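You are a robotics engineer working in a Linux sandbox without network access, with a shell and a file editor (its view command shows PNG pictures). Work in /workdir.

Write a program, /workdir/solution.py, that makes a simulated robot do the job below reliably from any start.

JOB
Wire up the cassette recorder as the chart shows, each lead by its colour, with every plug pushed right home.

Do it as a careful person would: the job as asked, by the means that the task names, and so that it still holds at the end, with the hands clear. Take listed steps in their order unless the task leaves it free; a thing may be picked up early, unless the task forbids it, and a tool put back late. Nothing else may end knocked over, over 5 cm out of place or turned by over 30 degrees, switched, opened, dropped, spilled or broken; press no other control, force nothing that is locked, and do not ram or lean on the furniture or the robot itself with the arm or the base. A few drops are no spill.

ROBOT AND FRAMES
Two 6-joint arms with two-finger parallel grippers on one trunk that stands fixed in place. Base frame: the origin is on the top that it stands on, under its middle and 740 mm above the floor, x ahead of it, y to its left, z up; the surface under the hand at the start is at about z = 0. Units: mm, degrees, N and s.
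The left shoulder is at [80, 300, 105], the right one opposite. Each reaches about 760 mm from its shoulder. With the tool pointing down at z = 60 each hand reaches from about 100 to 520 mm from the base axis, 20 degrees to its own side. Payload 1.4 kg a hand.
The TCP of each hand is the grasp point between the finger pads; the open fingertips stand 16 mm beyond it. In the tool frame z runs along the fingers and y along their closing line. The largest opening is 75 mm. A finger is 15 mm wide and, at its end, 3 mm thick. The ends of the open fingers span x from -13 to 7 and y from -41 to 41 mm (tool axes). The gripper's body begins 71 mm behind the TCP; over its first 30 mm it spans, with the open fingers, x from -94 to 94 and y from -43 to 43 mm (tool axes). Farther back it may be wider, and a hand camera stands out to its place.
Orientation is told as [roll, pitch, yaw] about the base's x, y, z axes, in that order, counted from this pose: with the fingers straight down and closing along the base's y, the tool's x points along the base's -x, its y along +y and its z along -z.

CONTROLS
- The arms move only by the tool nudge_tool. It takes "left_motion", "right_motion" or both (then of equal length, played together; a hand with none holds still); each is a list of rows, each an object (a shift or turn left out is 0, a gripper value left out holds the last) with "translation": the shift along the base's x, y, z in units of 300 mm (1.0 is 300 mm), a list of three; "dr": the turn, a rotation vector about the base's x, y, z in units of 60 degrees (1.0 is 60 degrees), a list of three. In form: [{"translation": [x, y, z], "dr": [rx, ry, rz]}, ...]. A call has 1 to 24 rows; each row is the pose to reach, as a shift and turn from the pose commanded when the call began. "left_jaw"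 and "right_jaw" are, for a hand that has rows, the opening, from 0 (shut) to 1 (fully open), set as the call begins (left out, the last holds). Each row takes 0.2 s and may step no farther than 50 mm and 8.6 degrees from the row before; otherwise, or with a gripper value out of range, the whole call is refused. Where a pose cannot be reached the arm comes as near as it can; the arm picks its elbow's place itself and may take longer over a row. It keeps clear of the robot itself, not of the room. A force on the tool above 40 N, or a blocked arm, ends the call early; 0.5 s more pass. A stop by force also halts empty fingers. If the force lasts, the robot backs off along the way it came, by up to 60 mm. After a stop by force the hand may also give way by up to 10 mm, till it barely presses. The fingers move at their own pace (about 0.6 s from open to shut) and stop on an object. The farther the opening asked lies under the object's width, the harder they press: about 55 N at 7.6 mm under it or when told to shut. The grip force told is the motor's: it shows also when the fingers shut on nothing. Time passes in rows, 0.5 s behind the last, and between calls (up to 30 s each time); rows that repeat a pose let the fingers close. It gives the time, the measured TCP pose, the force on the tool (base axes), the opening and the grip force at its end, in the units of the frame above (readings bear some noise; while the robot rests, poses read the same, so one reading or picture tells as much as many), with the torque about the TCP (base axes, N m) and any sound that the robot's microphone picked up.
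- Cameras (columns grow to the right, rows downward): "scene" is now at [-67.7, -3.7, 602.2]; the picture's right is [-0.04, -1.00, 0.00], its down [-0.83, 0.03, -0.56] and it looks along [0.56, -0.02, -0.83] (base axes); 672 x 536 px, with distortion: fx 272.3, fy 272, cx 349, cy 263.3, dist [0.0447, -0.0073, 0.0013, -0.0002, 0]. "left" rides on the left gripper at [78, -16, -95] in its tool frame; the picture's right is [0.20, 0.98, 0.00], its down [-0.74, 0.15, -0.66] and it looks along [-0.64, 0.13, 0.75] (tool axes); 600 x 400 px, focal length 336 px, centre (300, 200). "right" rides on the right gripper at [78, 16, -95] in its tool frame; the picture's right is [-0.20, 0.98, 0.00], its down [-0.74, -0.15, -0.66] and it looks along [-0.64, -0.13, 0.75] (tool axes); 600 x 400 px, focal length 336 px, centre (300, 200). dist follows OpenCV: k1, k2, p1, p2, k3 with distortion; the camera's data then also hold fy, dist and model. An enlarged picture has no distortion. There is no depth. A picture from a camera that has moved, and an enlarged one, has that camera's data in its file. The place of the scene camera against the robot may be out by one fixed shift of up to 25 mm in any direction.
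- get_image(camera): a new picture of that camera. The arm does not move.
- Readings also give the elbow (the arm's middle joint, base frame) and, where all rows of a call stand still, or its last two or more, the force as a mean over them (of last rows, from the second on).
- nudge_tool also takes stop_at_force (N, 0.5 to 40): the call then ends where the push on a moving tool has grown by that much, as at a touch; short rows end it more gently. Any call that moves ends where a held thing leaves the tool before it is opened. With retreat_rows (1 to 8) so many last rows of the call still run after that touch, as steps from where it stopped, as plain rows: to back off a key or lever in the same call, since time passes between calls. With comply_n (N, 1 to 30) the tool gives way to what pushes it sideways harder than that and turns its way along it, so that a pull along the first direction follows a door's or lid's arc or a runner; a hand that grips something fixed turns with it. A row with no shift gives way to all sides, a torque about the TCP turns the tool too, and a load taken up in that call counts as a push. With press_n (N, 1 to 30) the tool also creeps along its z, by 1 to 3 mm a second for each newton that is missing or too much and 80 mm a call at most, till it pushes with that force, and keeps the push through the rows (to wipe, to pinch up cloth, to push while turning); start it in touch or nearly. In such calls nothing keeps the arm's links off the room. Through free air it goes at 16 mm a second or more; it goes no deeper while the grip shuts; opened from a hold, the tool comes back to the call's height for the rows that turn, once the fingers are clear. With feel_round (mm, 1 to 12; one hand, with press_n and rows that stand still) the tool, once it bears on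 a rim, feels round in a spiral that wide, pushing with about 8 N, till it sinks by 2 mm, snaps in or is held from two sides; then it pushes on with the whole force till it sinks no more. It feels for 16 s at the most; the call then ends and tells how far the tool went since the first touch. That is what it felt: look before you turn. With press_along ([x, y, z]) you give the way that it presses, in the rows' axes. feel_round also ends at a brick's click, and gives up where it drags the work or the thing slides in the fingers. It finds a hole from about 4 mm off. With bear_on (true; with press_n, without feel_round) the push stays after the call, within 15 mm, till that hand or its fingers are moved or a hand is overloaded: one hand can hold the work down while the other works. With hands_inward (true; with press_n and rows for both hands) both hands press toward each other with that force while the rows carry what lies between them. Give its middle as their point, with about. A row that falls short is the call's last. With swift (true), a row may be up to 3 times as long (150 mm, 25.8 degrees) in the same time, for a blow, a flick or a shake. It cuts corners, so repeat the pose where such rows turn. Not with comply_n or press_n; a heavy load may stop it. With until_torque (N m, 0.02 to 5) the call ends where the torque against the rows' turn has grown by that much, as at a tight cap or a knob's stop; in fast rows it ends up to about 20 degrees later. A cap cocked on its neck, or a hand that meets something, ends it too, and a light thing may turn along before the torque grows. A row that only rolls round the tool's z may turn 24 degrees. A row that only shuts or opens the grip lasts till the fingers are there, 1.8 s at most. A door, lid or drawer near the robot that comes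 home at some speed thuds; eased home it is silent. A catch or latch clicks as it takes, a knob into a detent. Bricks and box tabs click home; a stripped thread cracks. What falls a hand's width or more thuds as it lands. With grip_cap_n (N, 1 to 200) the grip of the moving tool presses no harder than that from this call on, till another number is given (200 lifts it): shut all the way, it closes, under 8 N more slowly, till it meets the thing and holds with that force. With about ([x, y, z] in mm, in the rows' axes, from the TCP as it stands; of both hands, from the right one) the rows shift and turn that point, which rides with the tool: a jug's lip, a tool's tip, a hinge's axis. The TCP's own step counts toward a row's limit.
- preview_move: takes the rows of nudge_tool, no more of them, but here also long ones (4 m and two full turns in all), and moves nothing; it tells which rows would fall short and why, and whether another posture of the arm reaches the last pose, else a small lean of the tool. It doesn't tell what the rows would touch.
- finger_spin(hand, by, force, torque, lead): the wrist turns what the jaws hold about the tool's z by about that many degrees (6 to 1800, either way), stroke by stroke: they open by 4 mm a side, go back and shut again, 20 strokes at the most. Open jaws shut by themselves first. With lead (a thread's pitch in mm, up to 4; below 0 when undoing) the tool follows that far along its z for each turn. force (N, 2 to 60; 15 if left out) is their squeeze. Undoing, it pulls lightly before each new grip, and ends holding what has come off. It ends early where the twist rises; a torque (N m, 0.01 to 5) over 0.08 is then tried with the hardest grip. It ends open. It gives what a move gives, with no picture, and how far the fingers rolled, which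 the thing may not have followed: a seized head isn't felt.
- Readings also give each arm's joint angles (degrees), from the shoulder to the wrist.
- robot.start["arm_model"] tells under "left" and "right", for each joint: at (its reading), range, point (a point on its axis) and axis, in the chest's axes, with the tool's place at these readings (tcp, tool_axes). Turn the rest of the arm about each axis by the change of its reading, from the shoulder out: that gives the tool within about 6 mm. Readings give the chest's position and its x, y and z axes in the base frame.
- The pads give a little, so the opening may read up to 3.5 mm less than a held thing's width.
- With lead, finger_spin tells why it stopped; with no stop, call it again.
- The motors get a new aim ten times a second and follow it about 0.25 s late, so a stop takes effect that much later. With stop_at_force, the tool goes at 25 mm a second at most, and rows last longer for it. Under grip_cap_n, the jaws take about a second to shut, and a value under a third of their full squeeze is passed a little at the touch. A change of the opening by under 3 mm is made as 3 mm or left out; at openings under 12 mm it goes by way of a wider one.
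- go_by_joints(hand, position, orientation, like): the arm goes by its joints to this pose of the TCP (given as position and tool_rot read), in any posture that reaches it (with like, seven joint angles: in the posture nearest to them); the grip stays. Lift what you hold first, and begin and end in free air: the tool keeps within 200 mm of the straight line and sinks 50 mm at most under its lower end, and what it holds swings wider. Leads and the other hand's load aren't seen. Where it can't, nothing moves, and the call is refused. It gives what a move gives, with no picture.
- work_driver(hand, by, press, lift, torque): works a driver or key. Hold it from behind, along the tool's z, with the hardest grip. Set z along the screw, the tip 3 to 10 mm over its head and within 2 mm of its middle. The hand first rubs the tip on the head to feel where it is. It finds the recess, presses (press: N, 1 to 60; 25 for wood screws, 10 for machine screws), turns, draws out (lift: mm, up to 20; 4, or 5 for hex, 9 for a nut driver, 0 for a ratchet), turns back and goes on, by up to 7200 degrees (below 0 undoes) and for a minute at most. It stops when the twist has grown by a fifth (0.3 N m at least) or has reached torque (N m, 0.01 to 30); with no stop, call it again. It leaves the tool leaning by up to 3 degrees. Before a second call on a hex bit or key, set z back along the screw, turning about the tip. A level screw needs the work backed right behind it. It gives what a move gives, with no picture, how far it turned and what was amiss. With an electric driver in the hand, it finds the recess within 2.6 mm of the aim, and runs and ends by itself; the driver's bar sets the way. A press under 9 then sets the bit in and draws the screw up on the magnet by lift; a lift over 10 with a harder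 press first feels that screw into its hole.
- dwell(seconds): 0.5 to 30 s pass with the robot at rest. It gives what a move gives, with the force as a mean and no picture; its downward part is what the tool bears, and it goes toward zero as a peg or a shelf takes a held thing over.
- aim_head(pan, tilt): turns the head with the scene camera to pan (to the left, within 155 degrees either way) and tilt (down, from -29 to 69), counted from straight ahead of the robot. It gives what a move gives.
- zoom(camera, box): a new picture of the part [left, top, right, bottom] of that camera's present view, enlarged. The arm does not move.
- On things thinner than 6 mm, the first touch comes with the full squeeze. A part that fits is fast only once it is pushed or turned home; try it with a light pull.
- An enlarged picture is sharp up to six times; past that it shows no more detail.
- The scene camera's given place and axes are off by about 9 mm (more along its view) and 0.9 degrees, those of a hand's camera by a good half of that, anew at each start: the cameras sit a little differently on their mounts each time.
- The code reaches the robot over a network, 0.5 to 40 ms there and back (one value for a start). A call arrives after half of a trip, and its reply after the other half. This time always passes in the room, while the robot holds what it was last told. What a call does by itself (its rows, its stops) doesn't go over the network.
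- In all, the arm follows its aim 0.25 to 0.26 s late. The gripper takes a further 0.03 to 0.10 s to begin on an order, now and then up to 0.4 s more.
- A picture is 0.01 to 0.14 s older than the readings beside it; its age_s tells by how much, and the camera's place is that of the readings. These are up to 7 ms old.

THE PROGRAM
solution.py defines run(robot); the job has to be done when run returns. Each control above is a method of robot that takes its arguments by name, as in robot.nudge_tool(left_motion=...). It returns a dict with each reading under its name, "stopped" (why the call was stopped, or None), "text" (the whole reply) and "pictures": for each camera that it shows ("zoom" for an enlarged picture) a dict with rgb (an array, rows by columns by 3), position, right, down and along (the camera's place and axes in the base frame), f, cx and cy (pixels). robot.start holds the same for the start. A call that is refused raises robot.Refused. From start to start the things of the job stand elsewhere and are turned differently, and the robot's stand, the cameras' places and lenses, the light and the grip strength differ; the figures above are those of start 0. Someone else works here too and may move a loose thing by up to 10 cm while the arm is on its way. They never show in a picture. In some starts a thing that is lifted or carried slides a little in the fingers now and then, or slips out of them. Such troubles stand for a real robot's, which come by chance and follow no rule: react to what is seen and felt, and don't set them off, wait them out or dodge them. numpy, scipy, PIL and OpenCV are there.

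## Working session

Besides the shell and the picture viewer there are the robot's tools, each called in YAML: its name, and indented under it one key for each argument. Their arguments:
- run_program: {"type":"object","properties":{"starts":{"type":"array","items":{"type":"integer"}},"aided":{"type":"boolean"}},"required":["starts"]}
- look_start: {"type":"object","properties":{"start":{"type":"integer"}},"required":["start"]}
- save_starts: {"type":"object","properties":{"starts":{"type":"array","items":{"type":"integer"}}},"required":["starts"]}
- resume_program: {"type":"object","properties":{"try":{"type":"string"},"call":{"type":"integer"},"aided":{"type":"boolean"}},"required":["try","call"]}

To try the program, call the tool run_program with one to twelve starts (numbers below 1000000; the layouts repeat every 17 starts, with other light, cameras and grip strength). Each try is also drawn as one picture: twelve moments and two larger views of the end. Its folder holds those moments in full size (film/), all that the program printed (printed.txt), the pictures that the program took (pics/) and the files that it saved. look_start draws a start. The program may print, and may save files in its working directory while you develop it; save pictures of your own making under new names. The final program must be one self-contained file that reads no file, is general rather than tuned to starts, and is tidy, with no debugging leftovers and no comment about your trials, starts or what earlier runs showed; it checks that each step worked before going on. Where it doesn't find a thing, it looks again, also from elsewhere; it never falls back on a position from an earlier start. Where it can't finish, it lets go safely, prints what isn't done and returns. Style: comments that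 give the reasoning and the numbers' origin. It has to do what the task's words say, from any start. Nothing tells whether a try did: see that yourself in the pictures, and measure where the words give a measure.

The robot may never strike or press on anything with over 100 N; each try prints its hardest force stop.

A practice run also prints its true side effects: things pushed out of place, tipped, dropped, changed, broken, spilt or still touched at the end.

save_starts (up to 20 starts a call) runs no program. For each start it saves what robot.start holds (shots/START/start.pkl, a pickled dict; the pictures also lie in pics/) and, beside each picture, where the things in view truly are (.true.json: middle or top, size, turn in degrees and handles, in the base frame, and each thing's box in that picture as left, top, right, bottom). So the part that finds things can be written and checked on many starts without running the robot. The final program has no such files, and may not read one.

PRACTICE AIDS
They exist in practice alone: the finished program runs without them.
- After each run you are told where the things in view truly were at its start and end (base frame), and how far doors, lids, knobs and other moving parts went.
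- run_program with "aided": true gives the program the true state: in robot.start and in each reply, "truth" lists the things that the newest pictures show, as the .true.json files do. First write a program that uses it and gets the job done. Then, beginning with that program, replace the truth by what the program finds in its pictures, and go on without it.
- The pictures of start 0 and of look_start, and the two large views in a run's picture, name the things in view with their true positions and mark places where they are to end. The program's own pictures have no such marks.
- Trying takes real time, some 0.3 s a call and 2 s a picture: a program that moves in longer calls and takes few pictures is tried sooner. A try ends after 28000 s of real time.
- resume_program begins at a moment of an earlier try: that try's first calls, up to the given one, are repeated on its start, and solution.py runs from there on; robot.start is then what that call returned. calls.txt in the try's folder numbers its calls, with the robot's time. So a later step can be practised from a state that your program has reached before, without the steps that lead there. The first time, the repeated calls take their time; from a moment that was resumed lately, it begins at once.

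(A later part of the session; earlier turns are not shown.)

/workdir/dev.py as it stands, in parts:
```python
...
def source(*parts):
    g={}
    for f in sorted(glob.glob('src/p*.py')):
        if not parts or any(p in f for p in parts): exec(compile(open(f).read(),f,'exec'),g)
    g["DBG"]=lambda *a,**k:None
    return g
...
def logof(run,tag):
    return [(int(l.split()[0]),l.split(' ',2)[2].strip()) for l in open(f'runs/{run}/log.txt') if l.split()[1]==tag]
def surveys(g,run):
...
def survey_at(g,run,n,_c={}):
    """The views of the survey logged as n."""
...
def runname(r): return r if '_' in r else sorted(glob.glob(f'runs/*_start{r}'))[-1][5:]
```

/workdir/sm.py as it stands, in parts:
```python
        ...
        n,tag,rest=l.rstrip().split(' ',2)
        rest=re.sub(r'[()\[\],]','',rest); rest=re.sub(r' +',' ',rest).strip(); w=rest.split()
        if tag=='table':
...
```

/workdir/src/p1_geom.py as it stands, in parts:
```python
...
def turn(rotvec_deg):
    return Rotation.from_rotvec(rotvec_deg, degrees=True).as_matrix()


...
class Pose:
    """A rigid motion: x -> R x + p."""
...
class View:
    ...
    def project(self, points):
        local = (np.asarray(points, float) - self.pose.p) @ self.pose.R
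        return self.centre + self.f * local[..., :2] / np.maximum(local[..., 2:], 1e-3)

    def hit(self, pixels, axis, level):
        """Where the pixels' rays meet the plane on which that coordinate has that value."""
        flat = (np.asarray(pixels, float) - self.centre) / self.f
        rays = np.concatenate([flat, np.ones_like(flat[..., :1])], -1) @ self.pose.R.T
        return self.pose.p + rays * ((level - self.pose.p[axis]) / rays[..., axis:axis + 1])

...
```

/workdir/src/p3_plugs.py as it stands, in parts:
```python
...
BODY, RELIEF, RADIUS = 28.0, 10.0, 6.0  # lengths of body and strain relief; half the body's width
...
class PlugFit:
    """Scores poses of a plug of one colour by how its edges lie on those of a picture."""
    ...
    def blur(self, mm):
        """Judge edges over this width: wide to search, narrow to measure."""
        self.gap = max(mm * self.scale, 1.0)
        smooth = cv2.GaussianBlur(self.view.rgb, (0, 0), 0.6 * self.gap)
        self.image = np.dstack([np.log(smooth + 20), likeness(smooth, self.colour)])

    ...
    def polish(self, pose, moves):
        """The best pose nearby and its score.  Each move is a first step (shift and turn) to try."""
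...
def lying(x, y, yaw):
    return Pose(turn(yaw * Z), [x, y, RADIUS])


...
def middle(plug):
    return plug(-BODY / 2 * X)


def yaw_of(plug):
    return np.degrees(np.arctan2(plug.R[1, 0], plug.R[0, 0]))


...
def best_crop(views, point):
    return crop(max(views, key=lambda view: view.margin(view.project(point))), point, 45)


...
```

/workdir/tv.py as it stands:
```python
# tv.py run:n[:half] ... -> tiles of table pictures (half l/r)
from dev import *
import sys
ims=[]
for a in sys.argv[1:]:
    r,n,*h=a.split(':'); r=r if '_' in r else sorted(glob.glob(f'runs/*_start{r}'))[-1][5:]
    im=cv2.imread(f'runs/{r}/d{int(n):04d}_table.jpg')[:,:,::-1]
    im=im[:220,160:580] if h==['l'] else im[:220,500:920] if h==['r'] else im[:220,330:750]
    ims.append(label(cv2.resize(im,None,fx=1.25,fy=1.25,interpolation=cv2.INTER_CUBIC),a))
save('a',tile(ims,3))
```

View /workdir/v/a.png

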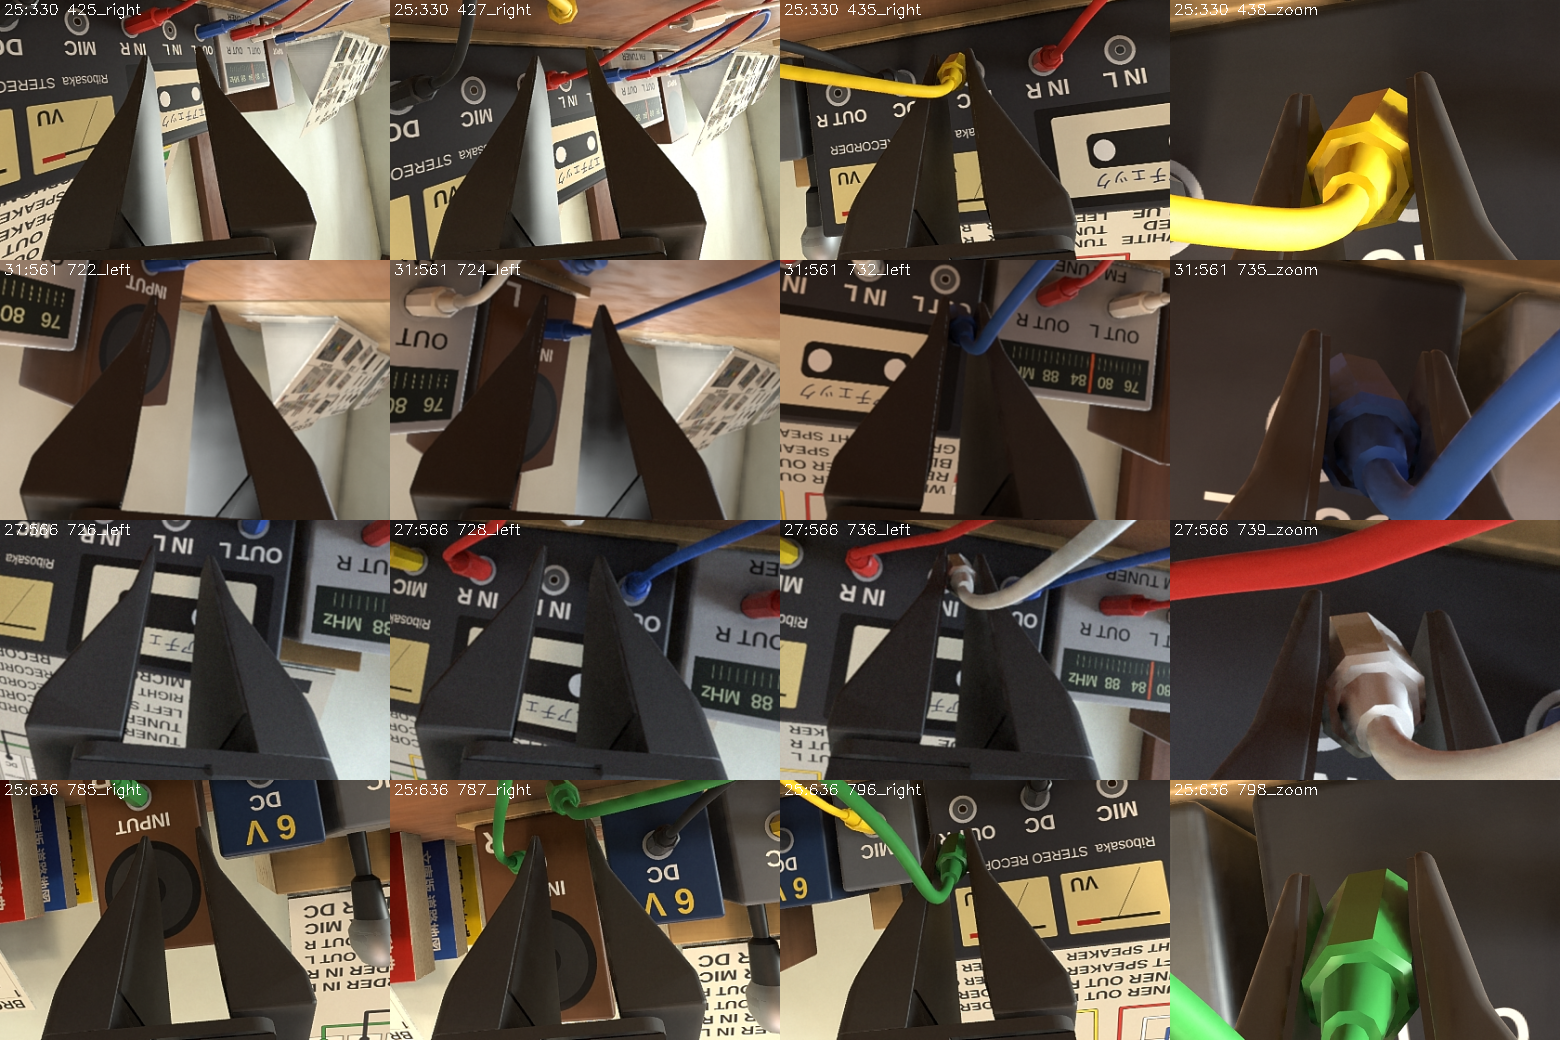

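```bash
cd /workdir && python3 tv.py 27:97:l 27:133:l 27:417:l 27:449:l 27:470:l 27:566:l 27:740:l 27:887:l 19:272:m 19:308:m 19:345:m 41:536:r
```

```text
(no output)
```

View /workdir/v/a.png

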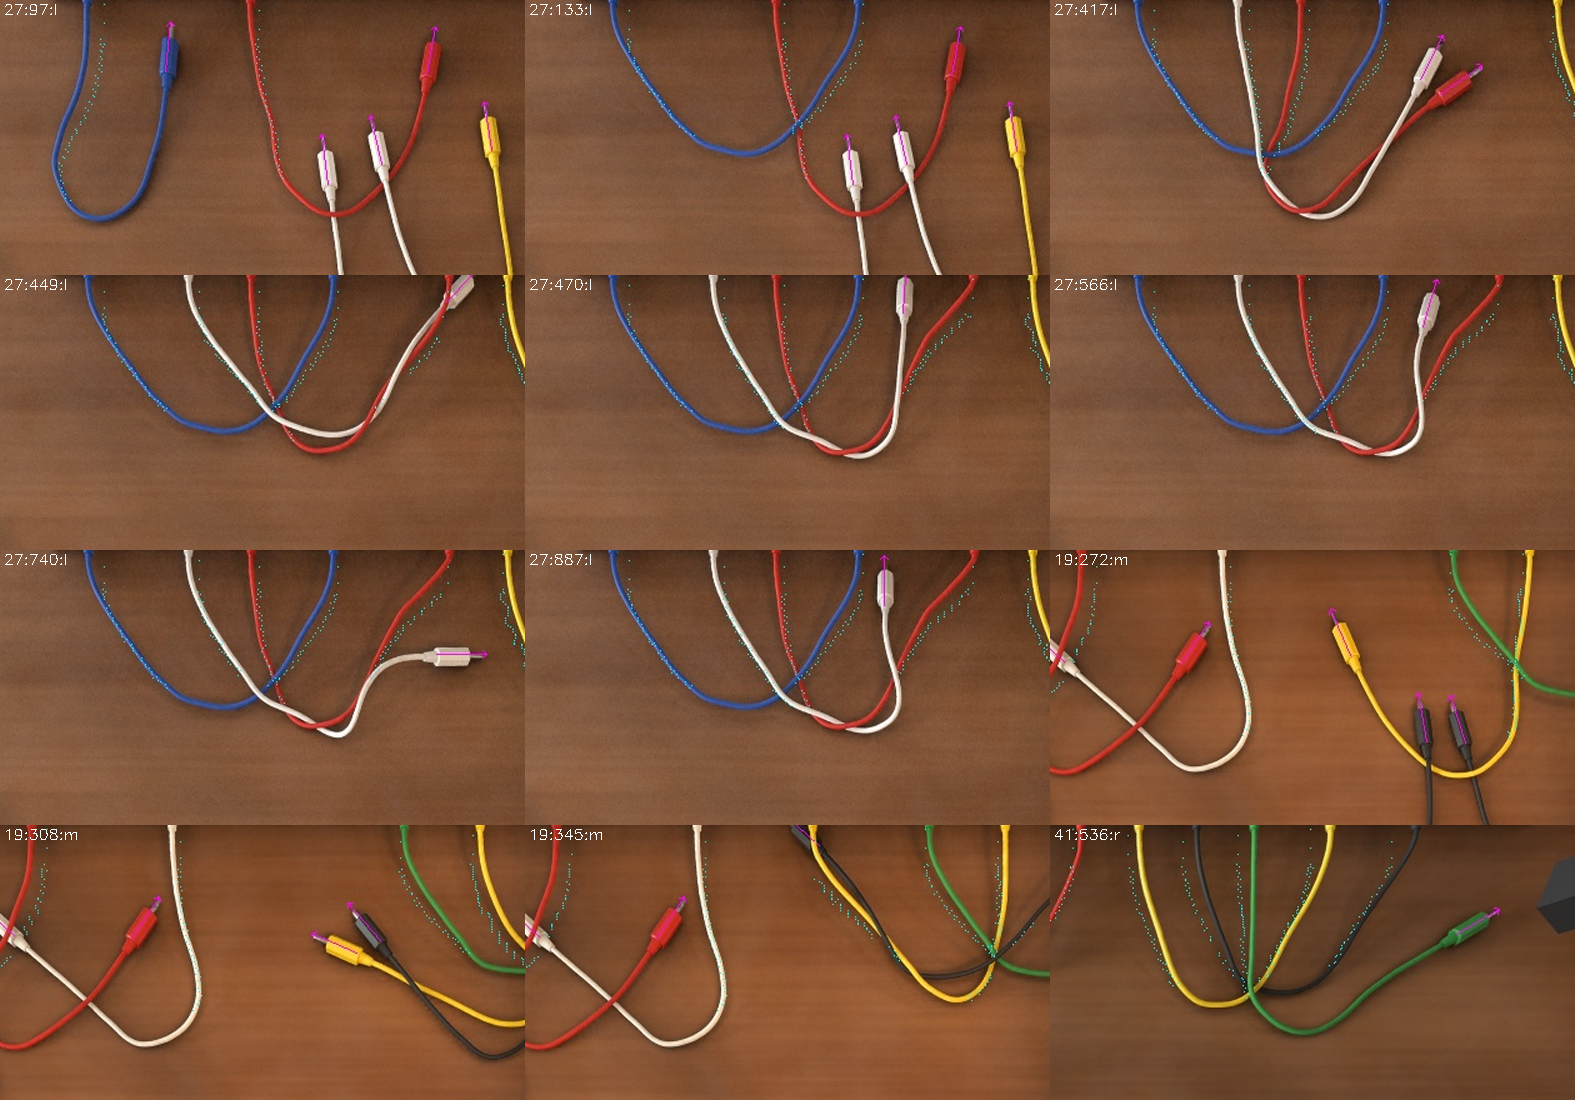

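```bash
cd /workdir && cp -r src src019 && cat src/p3_plugs.py; sed -n 1,45p src/p2_rack.py
```

```text
# ---------------------------------------------------------------- the plugs
# Plug frame: the origin in the middle of the body's front, x along the pin.

BODY, RELIEF, RADIUS = 28.0, 10.0, 6.0  # lengths of body and strain relief; half the body's width
# log(red / green) and log(blue / green), as measured on the leads; black and white share "grey".
TINTS = {"table": (0.36, -0.35), "grey": (0, 0), "blue": (-0.41, 0.55), "red": (1.05, -0.13),
         "yellow": (0.08, -1.05), "green": (-0.6, -0.5)}


def tint_gaps(rgb):
    """How far each pixel's tint lies from each of the known ones."""
    level = np.log(rgb + 12)
    tint = level[..., [0, 2]] - level[..., 1:2]
    return {name: np.linalg.norm(tint - np.float32(value), axis=-1) for name, value in TINTS.items()}


def likeness(rgb, colour):
    """From 0 to 1, how much each pixel looks like that colour rather than another or the table."""
    gaps = tint_gaps(rgb)
    own = gaps.pop(colour if colour in TINTS else "grey")
    like = np.clip(0.5 + (np.min(list(gaps.values()), 0) - own) / 0.4, 0, 1)
    if colour not in TINTS:
        bright = np.clip((grey(rgb) - 100) / 50, 0, 1)
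        like *= bright if colour == "white" else 1 - bright
    return like.astype(np.float32)


def pin_size(colour):
    """The pin's length and half width: the black lead has stubby power plugs."""
    return (10.0, 2.5) if colour == "black" else (14.0, 1.6)


def plug_edges(colour, eye, spacing):
    """Points that far apart on the edges that are seen from that place in the plug frame: the
    points, the edges' directions, and each one's kind (the part's number on an outline, -1 inside)."""
    length, thick = pin_size(colour)
    # Pin, body and strain relief: the number of sides, and (x, half width) from front to back.
    parts = [(16, [(length - 0.5, 0.8 * thick), (0, thick)]),
             (8, [(0, 5.1), (-1, RADIUS), (1 - BODY, RADIUS), (-BODY, 5.1)]),
             (16, [(-BODY, 4.15), (-BODY - RELIEF, 2.95)])]
    solids, found = [], []
    for number, (sides, profile) in enumerate(parts):
        angles = (np.arange(sides) + 0.5) * 2 * np.pi / sides
        ring = np.column_stack([0 * angles, np.cos(angles), np.sin(angles)]) / np.cos(angles[0])
        corners = np.array([x * X + half * ring for x, half in profile])
        nexts = np.roll(corners, -1, 1)
        normals = unit(np.cross(corners[1:] - corners[:-1], nexts[:-1] - corners[:-1]))
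        normals = np.concatenate([[0 * ring + X], normals, [0 * ring - X]])
        levels = (normals * np.concatenate([corners[:1], corners])).sum(-1)
        seen = normals @ eye > levels
        solids.append((normals.reshape(-1, 3), levels.ravel()))
        for j, k in np.ndindex(corners.shape[:2]):
            edges = [(nexts[j, k], seen[j, k], seen[j + 1, k])]
            if j + 1 < len(corners) and (sides == 8 or seen[j + 1, k] != seen[j + 1, k - 1]):
                edges.append((corners[j + 1, k], seen[j + 1, k], seen[j + 1, k - 1]))
            for end, one, other in edges:
                start = corners[j, k]
                count = round(np.linalg.norm(np.cross(end - start, unit(start - eye))) / spacing + 0.3)
                inside = one and other or (number, j) == (2, 0)
                for share in (np.arange(count if one or other else 0) + 0.5) / max(count, 1):
                    found.append([*start + share * (end - start), *unit(end - start),
                                  -1 if inside else number, number])
    found = np.array(found)
    rays = found[:, None, :3] + np.arange(0.5, 50)[:, None] * unit(eye - found[:, None, :3])
    for number, (normals, levels) in enumerate(solids):
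        clear = (found[:, 7] == number) | ~(rays @ normals.T < levels).all(-1).any(-1)
        found, rays = found[clear], rays[clear]
    return found[:, :3], found[:, 3:6], found[:, 6]


class PlugFit:
    """Scores poses of a plug of one colour by how its edges lie on those of a picture."""

    def __init__(self, view, colour, guess):
        self.view = view
        self.points, self.along, self.kind = plug_edges(colour, guess.inv()(view.pose.p), 1.5)
        self.scale = view.f / np.linalg.norm(guess.p - view.pose.p)  # pixels for a millimetre
        self.colour = colour

    def blur(self, mm):
        """Judge edges over this width: wide to search, narrow to measure."""
        self.gap = max(mm * self.scale, 1.0)
        smooth = cv2.GaussianBlur(self.view.rgb, (0, 0), 0.6 * self.gap)
        self.image = np.dstack([np.log(smooth + 20), likeness(smooth, self.colour)])

    def score(self, pose, shifts=np.zeros((1, 3))):
        points = pose(self.points)
        pixels = self.view.project(points)
        normal = unit(self.view.project(points + self.along @ pose.R.T) - pixels)[:, ::-1] * [1, -1]
        axis = self.view.project(pose(self.points * X * 0.8 - 2 * X))
        normal *= self.gap * np.sign(((pixels - axis) * normal).sum(1))[:, None]
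        pixels = self.view.project(points + shifts[:, None])
        outer, inner = sample(self.image, pixels + normal), sample(self.image, pixels - normal)
        step = np.linalg.norm((outer - inner)[..., :3], axis=-1)
        outline = np.tanh(step / 0.6) * (0.3 + 0.7 * inner[..., 3]) + 0.5 * (inner - outer)[..., 3]
        crease = 0.4 * np.tanh(step / 0.25) * np.minimum(inner, outer)[..., 3]
        pin = 0.6 * np.tanh(step / 0.6)
        return np.where(self.kind < 0, crease, np.where(self.kind == 0, pin, outline)).mean(-1)

    def polish(self, pose, moves):
        """The best pose nearby and its score.  Each move is a first step (shift and turn) to try."""
        moves = np.array(moves, float)

        def cost(amounts):
            return -self.score(pose.nudged(amounts @ moves))[0]
        simplex = np.vstack([np.zeros(len(moves)), np.eye(len(moves))])
        best = minimize(cost, simplex[0], method="Nelder-Mead",
                        options={"initial_simplex": simplex, "xatol": 0.03, "fatol": 1e-3})
        pose = pose.nudged(best.x @ moves)
        return pose, self.score(pose)[0]


def lying(x, y, yaw):
    return Pose(turn(yaw * Z), [x, y, RADIUS])


def plug_guesses(like, grid):
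    """Rough poses of plugs in a colour's map of the table, with how well each one matches."""
    solid = cv2.blur(like, (9, 9))  # cables, 4 mm thick, stay under a half in this
    spots = np.argwhere((solid == ndimage.maximum_filter(solid, 5)) & (solid > 0.7))[:, ::-1]
    body = [(x, y, 1 / 27) for x in range(-26, 0, 3) for y in (-4.5, 0, 4.5)]
    relief = [(x, y, 0.5 / 9) for x in (-30, -33, -36) for y in (-2, 0, 2)]
    beside = [(x, y, -1 / 22) for x in range(-38, 5, 4) for y in (-9.5, 9.5)]
    ahead = [(x, y, -0.5 / 9) for x in (4, 7, 10) for y in (-4, 0, 4)]
    marks = np.array(body + relief + beside + ahead) + [BODY / 2, 0, 0]
    yaws = np.arange(-180, 180, 7.5)
    turned = np.array([marks * [1, 1, 0] @ turn(yaw * Z).T for yaw in yaws])
    shifts = np.array(list(itertools.product(range(-10, 11, 2), range(-10, 11, 2), [0])))
    guesses, tried = [], []
    for spot in grid.point(spots[np.argsort(-solid[spots[:, 1], spots[:, 0]])]):
        if len(tried) < 30 and all(np.linalg.norm(spot - other) > 9 for other in tried):
            tried.append(spot)
            scores = sample(like, grid.pixel(spot + shifts[:, None, None] + turned)) @ marks[:, 2]
            scores -= 0.1 * (abs(yaws) > 110)  # where both ends look alike, it points to the devices
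            shift, yaw = np.unravel_index(scores.argmax(), scores.shape)
            front = spot + shifts[shift] + BODY / 2 * heading(yaws[yaw])
            guesses.append((scores.max(), lying(*front[:2], yaws[yaw])))
    kept = []
    for score, pose in sorted(guesses, key=lambda guess: -guess[0]):
        if score > 0.7 and all(np.linalg.norm(middle(pose) - middle(other)) > 12 for _, other in kept):
            kept.append((score, pose))
    return kept


def middle(plug):
    return plug(-BODY / 2 * X)


def yaw_of(plug):
    return np.degrees(np.arctan2(plug.R[1, 0], plug.R[0, 0]))


def crop(view, point, half_width):
    """The part of a view that shows that much to each side of a point."""
    half = int(view.f * half_width / np.linalg.norm(point - view.pose.p)) + 4
    corner = view.project(point).astype(int) - half
    rgb = sample(view.rgb, corner + np.dstack(np.indices((2 * half,) * 2)[::-1]))
    return View(rgb, view.f, view.centre - corner, view.pose)


def best_crop(views, point):
    return crop(max(views, key=lambda view: view.margin(view.project(point))), point, 45)


def fit_lying(views, colour, guess):
    """A plug's pose on the table from the scene camera's views and a rough one, and the score."""
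    fit, pose = PlugFit(best_crop(views, middle(guess)), colour, guess), guess
    for width in (1.5, 0.5):
        fit.blur(width)
        pose, score = fit.polish(pose, [[1, 0, 0, 0, 0, 0], [0, 1, 0, 0, 0, 0], [0, 0, 0, 0, 0, 3]])
    return pose, score


def fit_seated(views, colour, socket):
    """How far a plug's body stands off that socket, or None if no plug of that colour is in it."""
    guess = Pose(np.eye(3), SOCKETS[socket] - 4 * X)
    fit = PlugFit(best_crop(views, middle(guess)), colour, guess)
    fit.blur(1.0)
    shifts = np.arange(-11, 6, 0.5)[:, None] * X
    pose = Pose(guess.R, guess.p + shifts[fit.score(guess, shifts).argmax()])
    fit.blur(0.4)
    pose, score = fit.polish(pose, [[0.5, 0, 0, 0, 0, 0], [0, 0.3, 0, 0, 0, 0], [0, 0, 0, 0, 0, 1]])
    back = pose([(x, y, 0) for x in np.arange(-BODY - 6, -BODY + 8, 2) for y in (-2, 0, 2)])
    share = sample(fit.image[..., 3], fit.view.project(back)).mean()
    DBG('seat', fit, pose, (socket, round(-pose.p[0], 1), round(float(score), 2), round(float(share), 2)), quiet=score < .15 or share < .6)
    # The black plugs' front edge hardly shows on the dark sockets, and they read 0.9 mm too deep.
    return 0.9 * (colour == "black") - pose.p[0] if score > 0.15 and share > 0.6 else None


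# ---------------------------------------------------------------- the rack of devices
# Rack frame: x into the devices' common front plane, y along it to the left from the recorder's
# middle, z up from the table.  All sizes are in mm, measured in straightened pictures.

SOCKET_NAMES = ["left speaker", "tuner OUT L", "tuner OUT R", "recorder OUT L", "recorder IN L",
                "recorder IN R", "recorder MIC", "recorder DC", "recorder OUT R", "microphone",
                "battery DC", "right speaker"]
SOCKET_Y = np.array([297.0, 221, 173, 110, 66, 22, -22, -66, -110, -168, -233, -307])
SOCKET_Z = 38.0
SOCKETS = np.column_stack([0 * SOCKET_Y, SOCKET_Y, 0 * SOCKET_Y + SOCKET_Z])
CONES = np.array([[0, 297.0, 96], [0, -307, 96]])  # the speakers' middles
FACES = [(261, 333, 133), (142, 252, 103), (-132, 132, 131), (-194, -142, 79), (-262, -204, 83),
         (-343, -271, 133)]  # each device's front: from y, to y, top z
BOARD_TOP = 11.0
RING_LOOK = [(2.0, 20), (6.5, 85), (8.4, 185)]  # brightness up to each radius
CONE_LOOK = [(9.0, 25), (26.0, 42), (30.0, 20), (33.0, 65)]
FACE_GRID = Grid([0, 360, 140], -Y, -Z, (730, 140), 0.5)


def round_template(look, step):
    half = int(look[-1][0] / step)
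    radius = np.hypot(*(np.indices((2 * half + 1,) * 2) - half)) * step
    image = np.full(radius.shape, float(look[-1][1]))
    for edge, value in look[-2::-1]:
        image += (value - image) * np.clip((edge - radius) / step + 0.5, 0, 1)
    return image.astype(np.float32), (radius <= look[-1][0]).astype(np.float32), half


def find_round(image, grid, look, least):
    """Points on the grid where a round mark of that look is seen, the clearest first."""
    template, mask, half = round_template(look, grid.step)
    score = cv2.matchTemplate(grey(image), template, cv2.TM_CCOEFF_NORMED, mask=mask)
    score = np.nan_to_num(score, nan=0, posinf=0, neginf=0)
    tops = (score == ndimage.maximum_filter(score, half)) & (score > least) & (score <= 1)
    tops[[0, -1]] = tops[:, [0, -1]] = False
    places = sorted(zip(*np.nonzero(tops)), key=lambda place: -score[place])
    return np.array([grid.point(peak(score, *place) + half) for place in places]).reshape(-1, 3)


def find_rack(views):
    """The scene camera's pose in the rack frame from its views in the base frame, or None."""
    camera = views[0]
    for depth in (410, 360, 460, 310, 510):  # rings match when laid within about 60 mm of their plane
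        grid = Grid([depth, 650, 170], -Y, -Z, (1300, 270), 0.8)
        rings = find_round(grid.paint(views)[0], grid, RING_LOOK, 0.55)[:40]
```

```bash
cd /workdir && cat > x1.py <<'E'
from dev import *
import sys,re,time,pickle
g=source(); globals().update({k:v for k,v in g.items() if not k.startswith('__')})
def tipped(view, flat, pitch):
    R = flat.R @ turn(pitch * Y); s,c=np.sin(np.radians(pitch)),np.cos(np.radians(pitch))
    front=max(RADIUS*c, 1.6+14*s)
    m=view.hit(view.project(middle(flat)),2,front+BODY/2*s)
    return Pose(R,m+BODY/2*R[:,0])
out=[]
for run in sys.argv[1:]:
    run=runname(run)
    L=[l.rstrip().split(' ',2) for l in open(f'runs/{run}/log.txt')]
    n=None
    for k,tag,rest in L:
        w=re.sub(r'[()\[\],]',' ',rest).split()
        if tag=='table': n=int(k); plan=None
        if tag=='plan': plan=w
        if tag=='held' and plan:
            colour=plan[0]; flat=lying(float(plan[1]),float(plan[2]),float(plan[4])); plan=None
            try: views=survey_at(g,run,n)
            except AssertionError: break
            v=best_crop(views,middle(flat)); S=[];P=[]
            for pitch in (-8,0,6,12,18,24,30,36):
                pose=tipped(v,flat,pitch) if pitch>=0 else Pose(flat.R@turn(pitch*Y),flat.p+4*Z); fit=PlugFit(v,colour,pose)
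                for width in (1.5,.5):
                    fit.blur(width); pose,score=fit.polish(pose,[[1,0,0,0,0,0],[0,1,0,0,0,0],[0,0,0,0,0,3]])
                S.append(score);P.append(pose)
            S=np.array(S); b=S.argmax()
            print(run[-7:],n,colour[:3],f'({flat.p[0]:.0f},{yaw_of(flat):.0f})',(S*100).round().astype(int),'best',(-8,0,6,12,18,24,30,36)[b],'H',w[0],w[2],w[3],w[4],flush=True)
E
time python3 x1.py 25 | cut -c1-120
```

```text
start25 21 yel (-46,2) [51 54 49 47 46 46 45 44] best 0 H 26.7 -10. 0.1 0.73
start25 57 blu (-136,20) [31 40 40 38 35 35 30 27] best 0 H 26.9 -10.4 -0.2 0.66
start25 92 blu (-108,-52) [33 34 33 32 30 28 27 28] best 0 H 28.1 -10.2 0.1 0.61
start25 126 whi (-123,-10) [40 46 43 40 39 38 36 33] best 0 H 27.9 -10.4 0.1 0.55
start25 164 red (-48,-4) [41 48 43 41 38 38 36 34] best 0 H 24.8 -10.4 0.7 0.7
start25 198 red (-49,-26) [39 44 40 38 37 37 30 31] best 0 H 27.2 -10.5 0.5 0.66
start25 235 bla (-99,5) [23 28 29 29 28 26 23 23] best 6 H 26.9 -10.1 0.2 0.59
start25 268 bla (-73,-28) [27 33 34 31 30 26 27 24] best 6 H 27.1 -10.1 0.2 0.61
start25 305 yel (-40,55) [44 48 48 48 47 45 45 42] best 6 H 22.2 -11.3 8.2 0.64
start25 330 yel (-67,58) [39 42 43 47 46 42 43 40] best 12 H 26.6 -4.2 -1.0 0.51
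start25 487 gre (-95,-59) [33 45 41 37 35 33 32 22] best 0 H 30.6 -9.9 0.6 0.59
start25 543 yel (-61,44) [41 44 47 49 46 45 44 41] best 12 H 28.5 -7.6 2.0 0.48
start25 579 whi (-100,-59) [37 38 36 35 32 32 33 30] best 0 H 26. -4.4 -1.5 0.48
start25 612 gre (-51,-75) [21 25 27 29 39 37 32 29] best 18 H 22.6 -5.3 1.9 0.4
start25 636 gre (-28,-2) [22 24 27 31 33 46 39 28] best 24 H 40.7 -8.8 0.3 0.37
start25 660 gre (-55,27) [30 33 31 37 43 42 40 40] best 18 H 31.3 -7.6 3.6 0.37
start25 684 gre (-82,24) [31 34 35 38 42 41 38 22] best 18 H 31.5 -14.2 5.8 0.47
start25 708 gre (-84,6) [34 34 37 44 41 39 38 33] best 12 H 23.5 -10.3 0.5 0.54
real	0m5.978s
user	0m5.924s
sys	0m0.182s
```

```bash
cd /workdir && ls runs | tr '\n' ' '; echo; ls runs/019_start25 | grep -v '^d0' ; sed -n 415,470p runs/019_start25/calls.txt | tr '\n' ';'; cat t2.py; python3 x1.py 31 27 19 34 30 41| awk '{ if ($0 !~ /best 0 H .* -(9|10)\.[0-9]* -?[01]\.[0-9]* /) print }' | cut -c1-120
```

```text
002_start1 003_start0 004_start0 005_start0 006_start0 007_start0 008_start0 009_start11 009_start15 009_start2 009_start3 009_start7 010_start0 011_start0 011_start4 011_start9 012_start0 012_start10 013_start0 014_start0 015_start0 016_start0 016_start3 016_start7 017_start0 017_start12 017_start3 017_start4 017_start7 017_start9 018_start1 018_start13 018_start14 018_start16 018_start17 018_start20 018_start24 018_start26 018_start29 018_start5 018_start6 018_start8 019_start19 019_start21 019_start25 019_start27 019_start28 019_start30 019_start31 019_start33 019_start34 019_start37 019_start41 019_start43 
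calls.txt
film
film.png
log.txt
pics
printed.txt
solution.py
415 498.9 s nudge_tool;416 498.9 s preview_move;417 501.4 s nudge_tool;418 501.4 s zoom;419 501.4 s zoom;420 501.5 s zoom;421 501.5 s zoom;422 502.1 s preview_move;423 504.6 s nudge_tool;424 507.4 s nudge_tool;425 507.4 s get_image;426 510.6 s nudge_tool;427 510.6 s get_image;428 513.6 s nudge_tool;429 516.4 s nudge_tool;430 518.1 s nudge_tool;431 520.2 s nudge_tool;432 521.5 s nudge_tool;433 522.6 s nudge_tool;434 522.6 s preview_move;435 525.1 s nudge_tool;436 525.1 s zoom;437 525.2 s zoom;438 525.2 s zoom;439 525.2 s zoom;440 525.9 s preview_move;441 528.5 s nudge_tool;442 531.2 s nudge_tool;443 531.2 s get_image;444 534.4 s nudge_tool;445 534.4 s get_image;446 537.5 s nudge_tool;447 540.2 s nudge_tool;448 541.9 s nudge_tool;449 543.6 s nudge_tool;450 545.0 s nudge_tool;451 546.1 s nudge_tool;452 546.1 s preview_move;453 548.6 s nudge_tool;454 548.6 s zoom;455 548.6 s zoom;456 548.6 s zoom;457 548.6 s zoom;458 549.4 s preview_move;459 551.9 s nudge_tool;460 554.6 s nudge_tool;461 554.6 s get_image;462 557.8 s nudge_tool;463 557.8 s get_image;464 560.9 s nudge_tool;465 563.6 s nudge_tool;466 565.3 s nudge_tool;467 567.0 s nudge_tool;468 568.4 s nudge_tool;469 569.5 s nudge_tool;470 569.5 s preview_move;# offline rehearsal of the planner on real surveys
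from dev import *
import time,sys
g=source()
def dbg(tag,a,b,info,**k):
    if tag in('plan','shift'): print('   ',tag,str(info).replace('array','').replace('np.float64',''))
g['DBG']=dbg
class Arm: 
    def reaches(s,poses): return all(p.p[0]>-150 for p in poses if p.p[2]<100)
class H:
    side='left'; arm=Arm(); base=g['Pose'](np.eye(3),np.zeros(3)); pose=g['Pose'](np.eye(3),[0,0,0])
    def aim_for(s,p): return p
    def go(s,p,step): s.last=getattr(s,'last',[])+[p.p]
for a in sys.argv[1:]:
    r,n=a.split(':'); t0=time.time()
    J=g['Job'].__new__(g['Job']); J.hands=[H(),H()]; J.misses=[];J.spots=[];J.presses=[0]*12; J.moves=[0]*12
    J.table=T=g['Table'](survey_at(g,r,int(n))); J.outlook=g['Outlook'](T.loose,T.leads); t1=time.time()
    print(a,{k:round(float(J.outlook.covered(k)),2) for k in T.loose})
    def attempt(action,hand,socket,plug,*d):
        J.lift(hand,socket,plug,g['GRIP'],30); print('    slide',plug.inv()(hand.last[0])[:2].round()-g['GRIP'].p[:2].round(),'aside',[(p.p[:2].round(),round(g['yaw_of'](p))) for p in list(J.free_spots(socket,plug,[socket]))[:2]])
    J.attempt=attempt; J.next_plug(); print('    times',round(t1-t0,1),round(time.time()-t1,1))
start31 93 bla (-61,-30) [24 30 30 28 28 27 22 23] best 6 H 27.6 -10.1 -0.1 0.59
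start31 374 yel (-60,-1) [37 42 39 37 37 37 37 35] best 0 H 27.1 -10.9 2.0 0.47
start31 561 blu (-50,40) [27 28 29 30 42 42 37 34] best 18 H 38.5 -4.6 -4.1 0.32
start31 584 blu (-61,-3) [24 25 25 29 34 35 31 30] best 24 H 38.6 -8.2 -0.6 0.34
start31 607 blu (-64,-8) [25 26 26 29 34 37 34 32] best 24 H 39.5 -7.4 -0.0 0.29
start31 630 blu (-88,-34) [32 33 31 29 30 29 30 32] best 0 H 22.9 -11.9 7.1 0.33
start31 653 blu (-105,15) [32 40 41 41 37 36 33 29] best 6 H 20.4 -9.5 0.7 0.41
start31 705 blu (-84,0) [31 39 37 33 32 31 29 29] best 0 H 27.1 -11.6 6.9 0.32
start31 749 blu (-92,-25) [36 36 34 33 32 32 29 32] best -8 H 19.3 -5.8 -5.4 0.36
start31 772 blu (-95,2) [26 30 33 37 35 32 30 27] best 12 H 32.1 -6.9 -1.7 0.33
start31 879 blu (-105,-1) [37 41 44 46 43 38 36 34] best 12 H 21.2 -11.1 5.1 0.41
start27 21 blu (-65,2) [40 49 49 45 45 44 38 27] best 6 H 26.6 -10. 0.1 0.64
start27 97 blu (-44,-5) [33 38 38 35 35 33 31 30] best 6 H 27.1 -10.4 0.5 0.55
start27 173 bla (-40,5) [33 40 41 38 37 34 33 31] best 6 H 26.6 -10.3 1.0 0.58
start27 247 gre (-120,55) [44 45 46 43 41 39 37 33] best 6 H 28.3 -9.7 0.0 0.64
start27 352 yel (-107,57) [51 51 49 47 44 44 41 38] best -8 H 26.1 -9.7 0.2 0.66
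start27 470 whi (-16,-2) [26 30 33 38 40 35 33 35] best 18 H 36.4 -9.2 2.4 0.46
start27 543 whi (-8,-8) [34 37 43 45 41 36 36 31] best 12 H 27.3 -3.5 -2.0 0.32
start27 566 whi (-28,-16) [31 32 34 36 43 43 37 37] best 18 H 37.1 -6. -2.6 0.46
start27 632 whi (-29,-15) [29 30 31 34 41 40 36 32] best 18 H 37.6 -6.3 -1.6 0.44
start27 887 whi (-30,-1) [31 32 34 37 45 43 39 36] best 18 H 28.9 -7.1 2.4 0.44
start27 924 whi (-9,-14) [33 37 43 43 39 37 37 28] best 12 H 37.9 -5.2 -1.7 0.37
start27 947 whi (-24,-21) [33 34 36 41 45 40 38 38] best 18 H 27. -6.1 -1.8 0.41
start27 970 whi (-26,-8) [29 31 32 35 44 41 37 31] best 18 H 26. -9.4 4.9 0.45
start27 1003 whi (-8,-17) [33 36 42 41 37 36 35 29] best 6 H 27.5 -6.1 2.8 0.34
start19 128 red (-42,-45) [38 42 44 45 41 39 40 33] best 12 H 24.8 -6.5 0.2 0.54
start19 411 blu (-101,20) [31 38 39 35 34 27 27 24] best 6 H 24.9 -10.2 0.5 0.65
start19 443 blu (-46,-5) [27 31 29 28 29 28 33 27] best 30 H 26.2 -10.6 0.6 0.47
start34 93 yel (-44,44) [43 46 49 50 45 44 44 38] best 12 H 23.9 -7.9 4.7 0.59
start34 284 red (-51,-48) [35 39 42 40 36 36 36 33] best 6 H 24.9 -9.2 5.5 0.56
start34 321 gre (-69,22) [47 52 53 48 46 46 39 36] best 6 H 26.1 -10. 0.2 0.68
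start34 442 blu (-95,-10) [38 43 46 43 41 41 39 32] best 6 H 25.4 -10.1 0.4 0.67
start30 118 blu (-174,11) [31 39 40 38 35 33 28 25] best 6 H 29.2 -10.2 -0.0 0.66
start30 320 bla (-90,-26) [21 26 26 26 24 23 22 18] best 6 H 27.3 -10. -0.1 0.65
start30 356 yel (-59,57) [46 49 51 50 47 45 44 43] best 6 H 24.5 -6.9 1.8 0.56
start30 395 yel (-82,35) [43 48 48 45 41 41 40 38] best 0 H 26.1 -10.4 2.4 0.63
start30 431 bla (-115,-56) [20 24 25 24 21 22 21 17] best 6 H 30.8 -10.1 -0.1 0.59
start30 516 gre (-78,32) [31 34 34 34 33 32 30 29] best 6 H 27.7 -10.4 0.6 0.49
start41 229 bla (-34,36) [36 39 41 40 38 38 35 35] best 6 H 26.7 -10. 0.4 0.67
start41 272 red (-69,-62) [35 38 43 46 42 35 36 33] best 12 H 24.4 -7. 3.0 0.51
```

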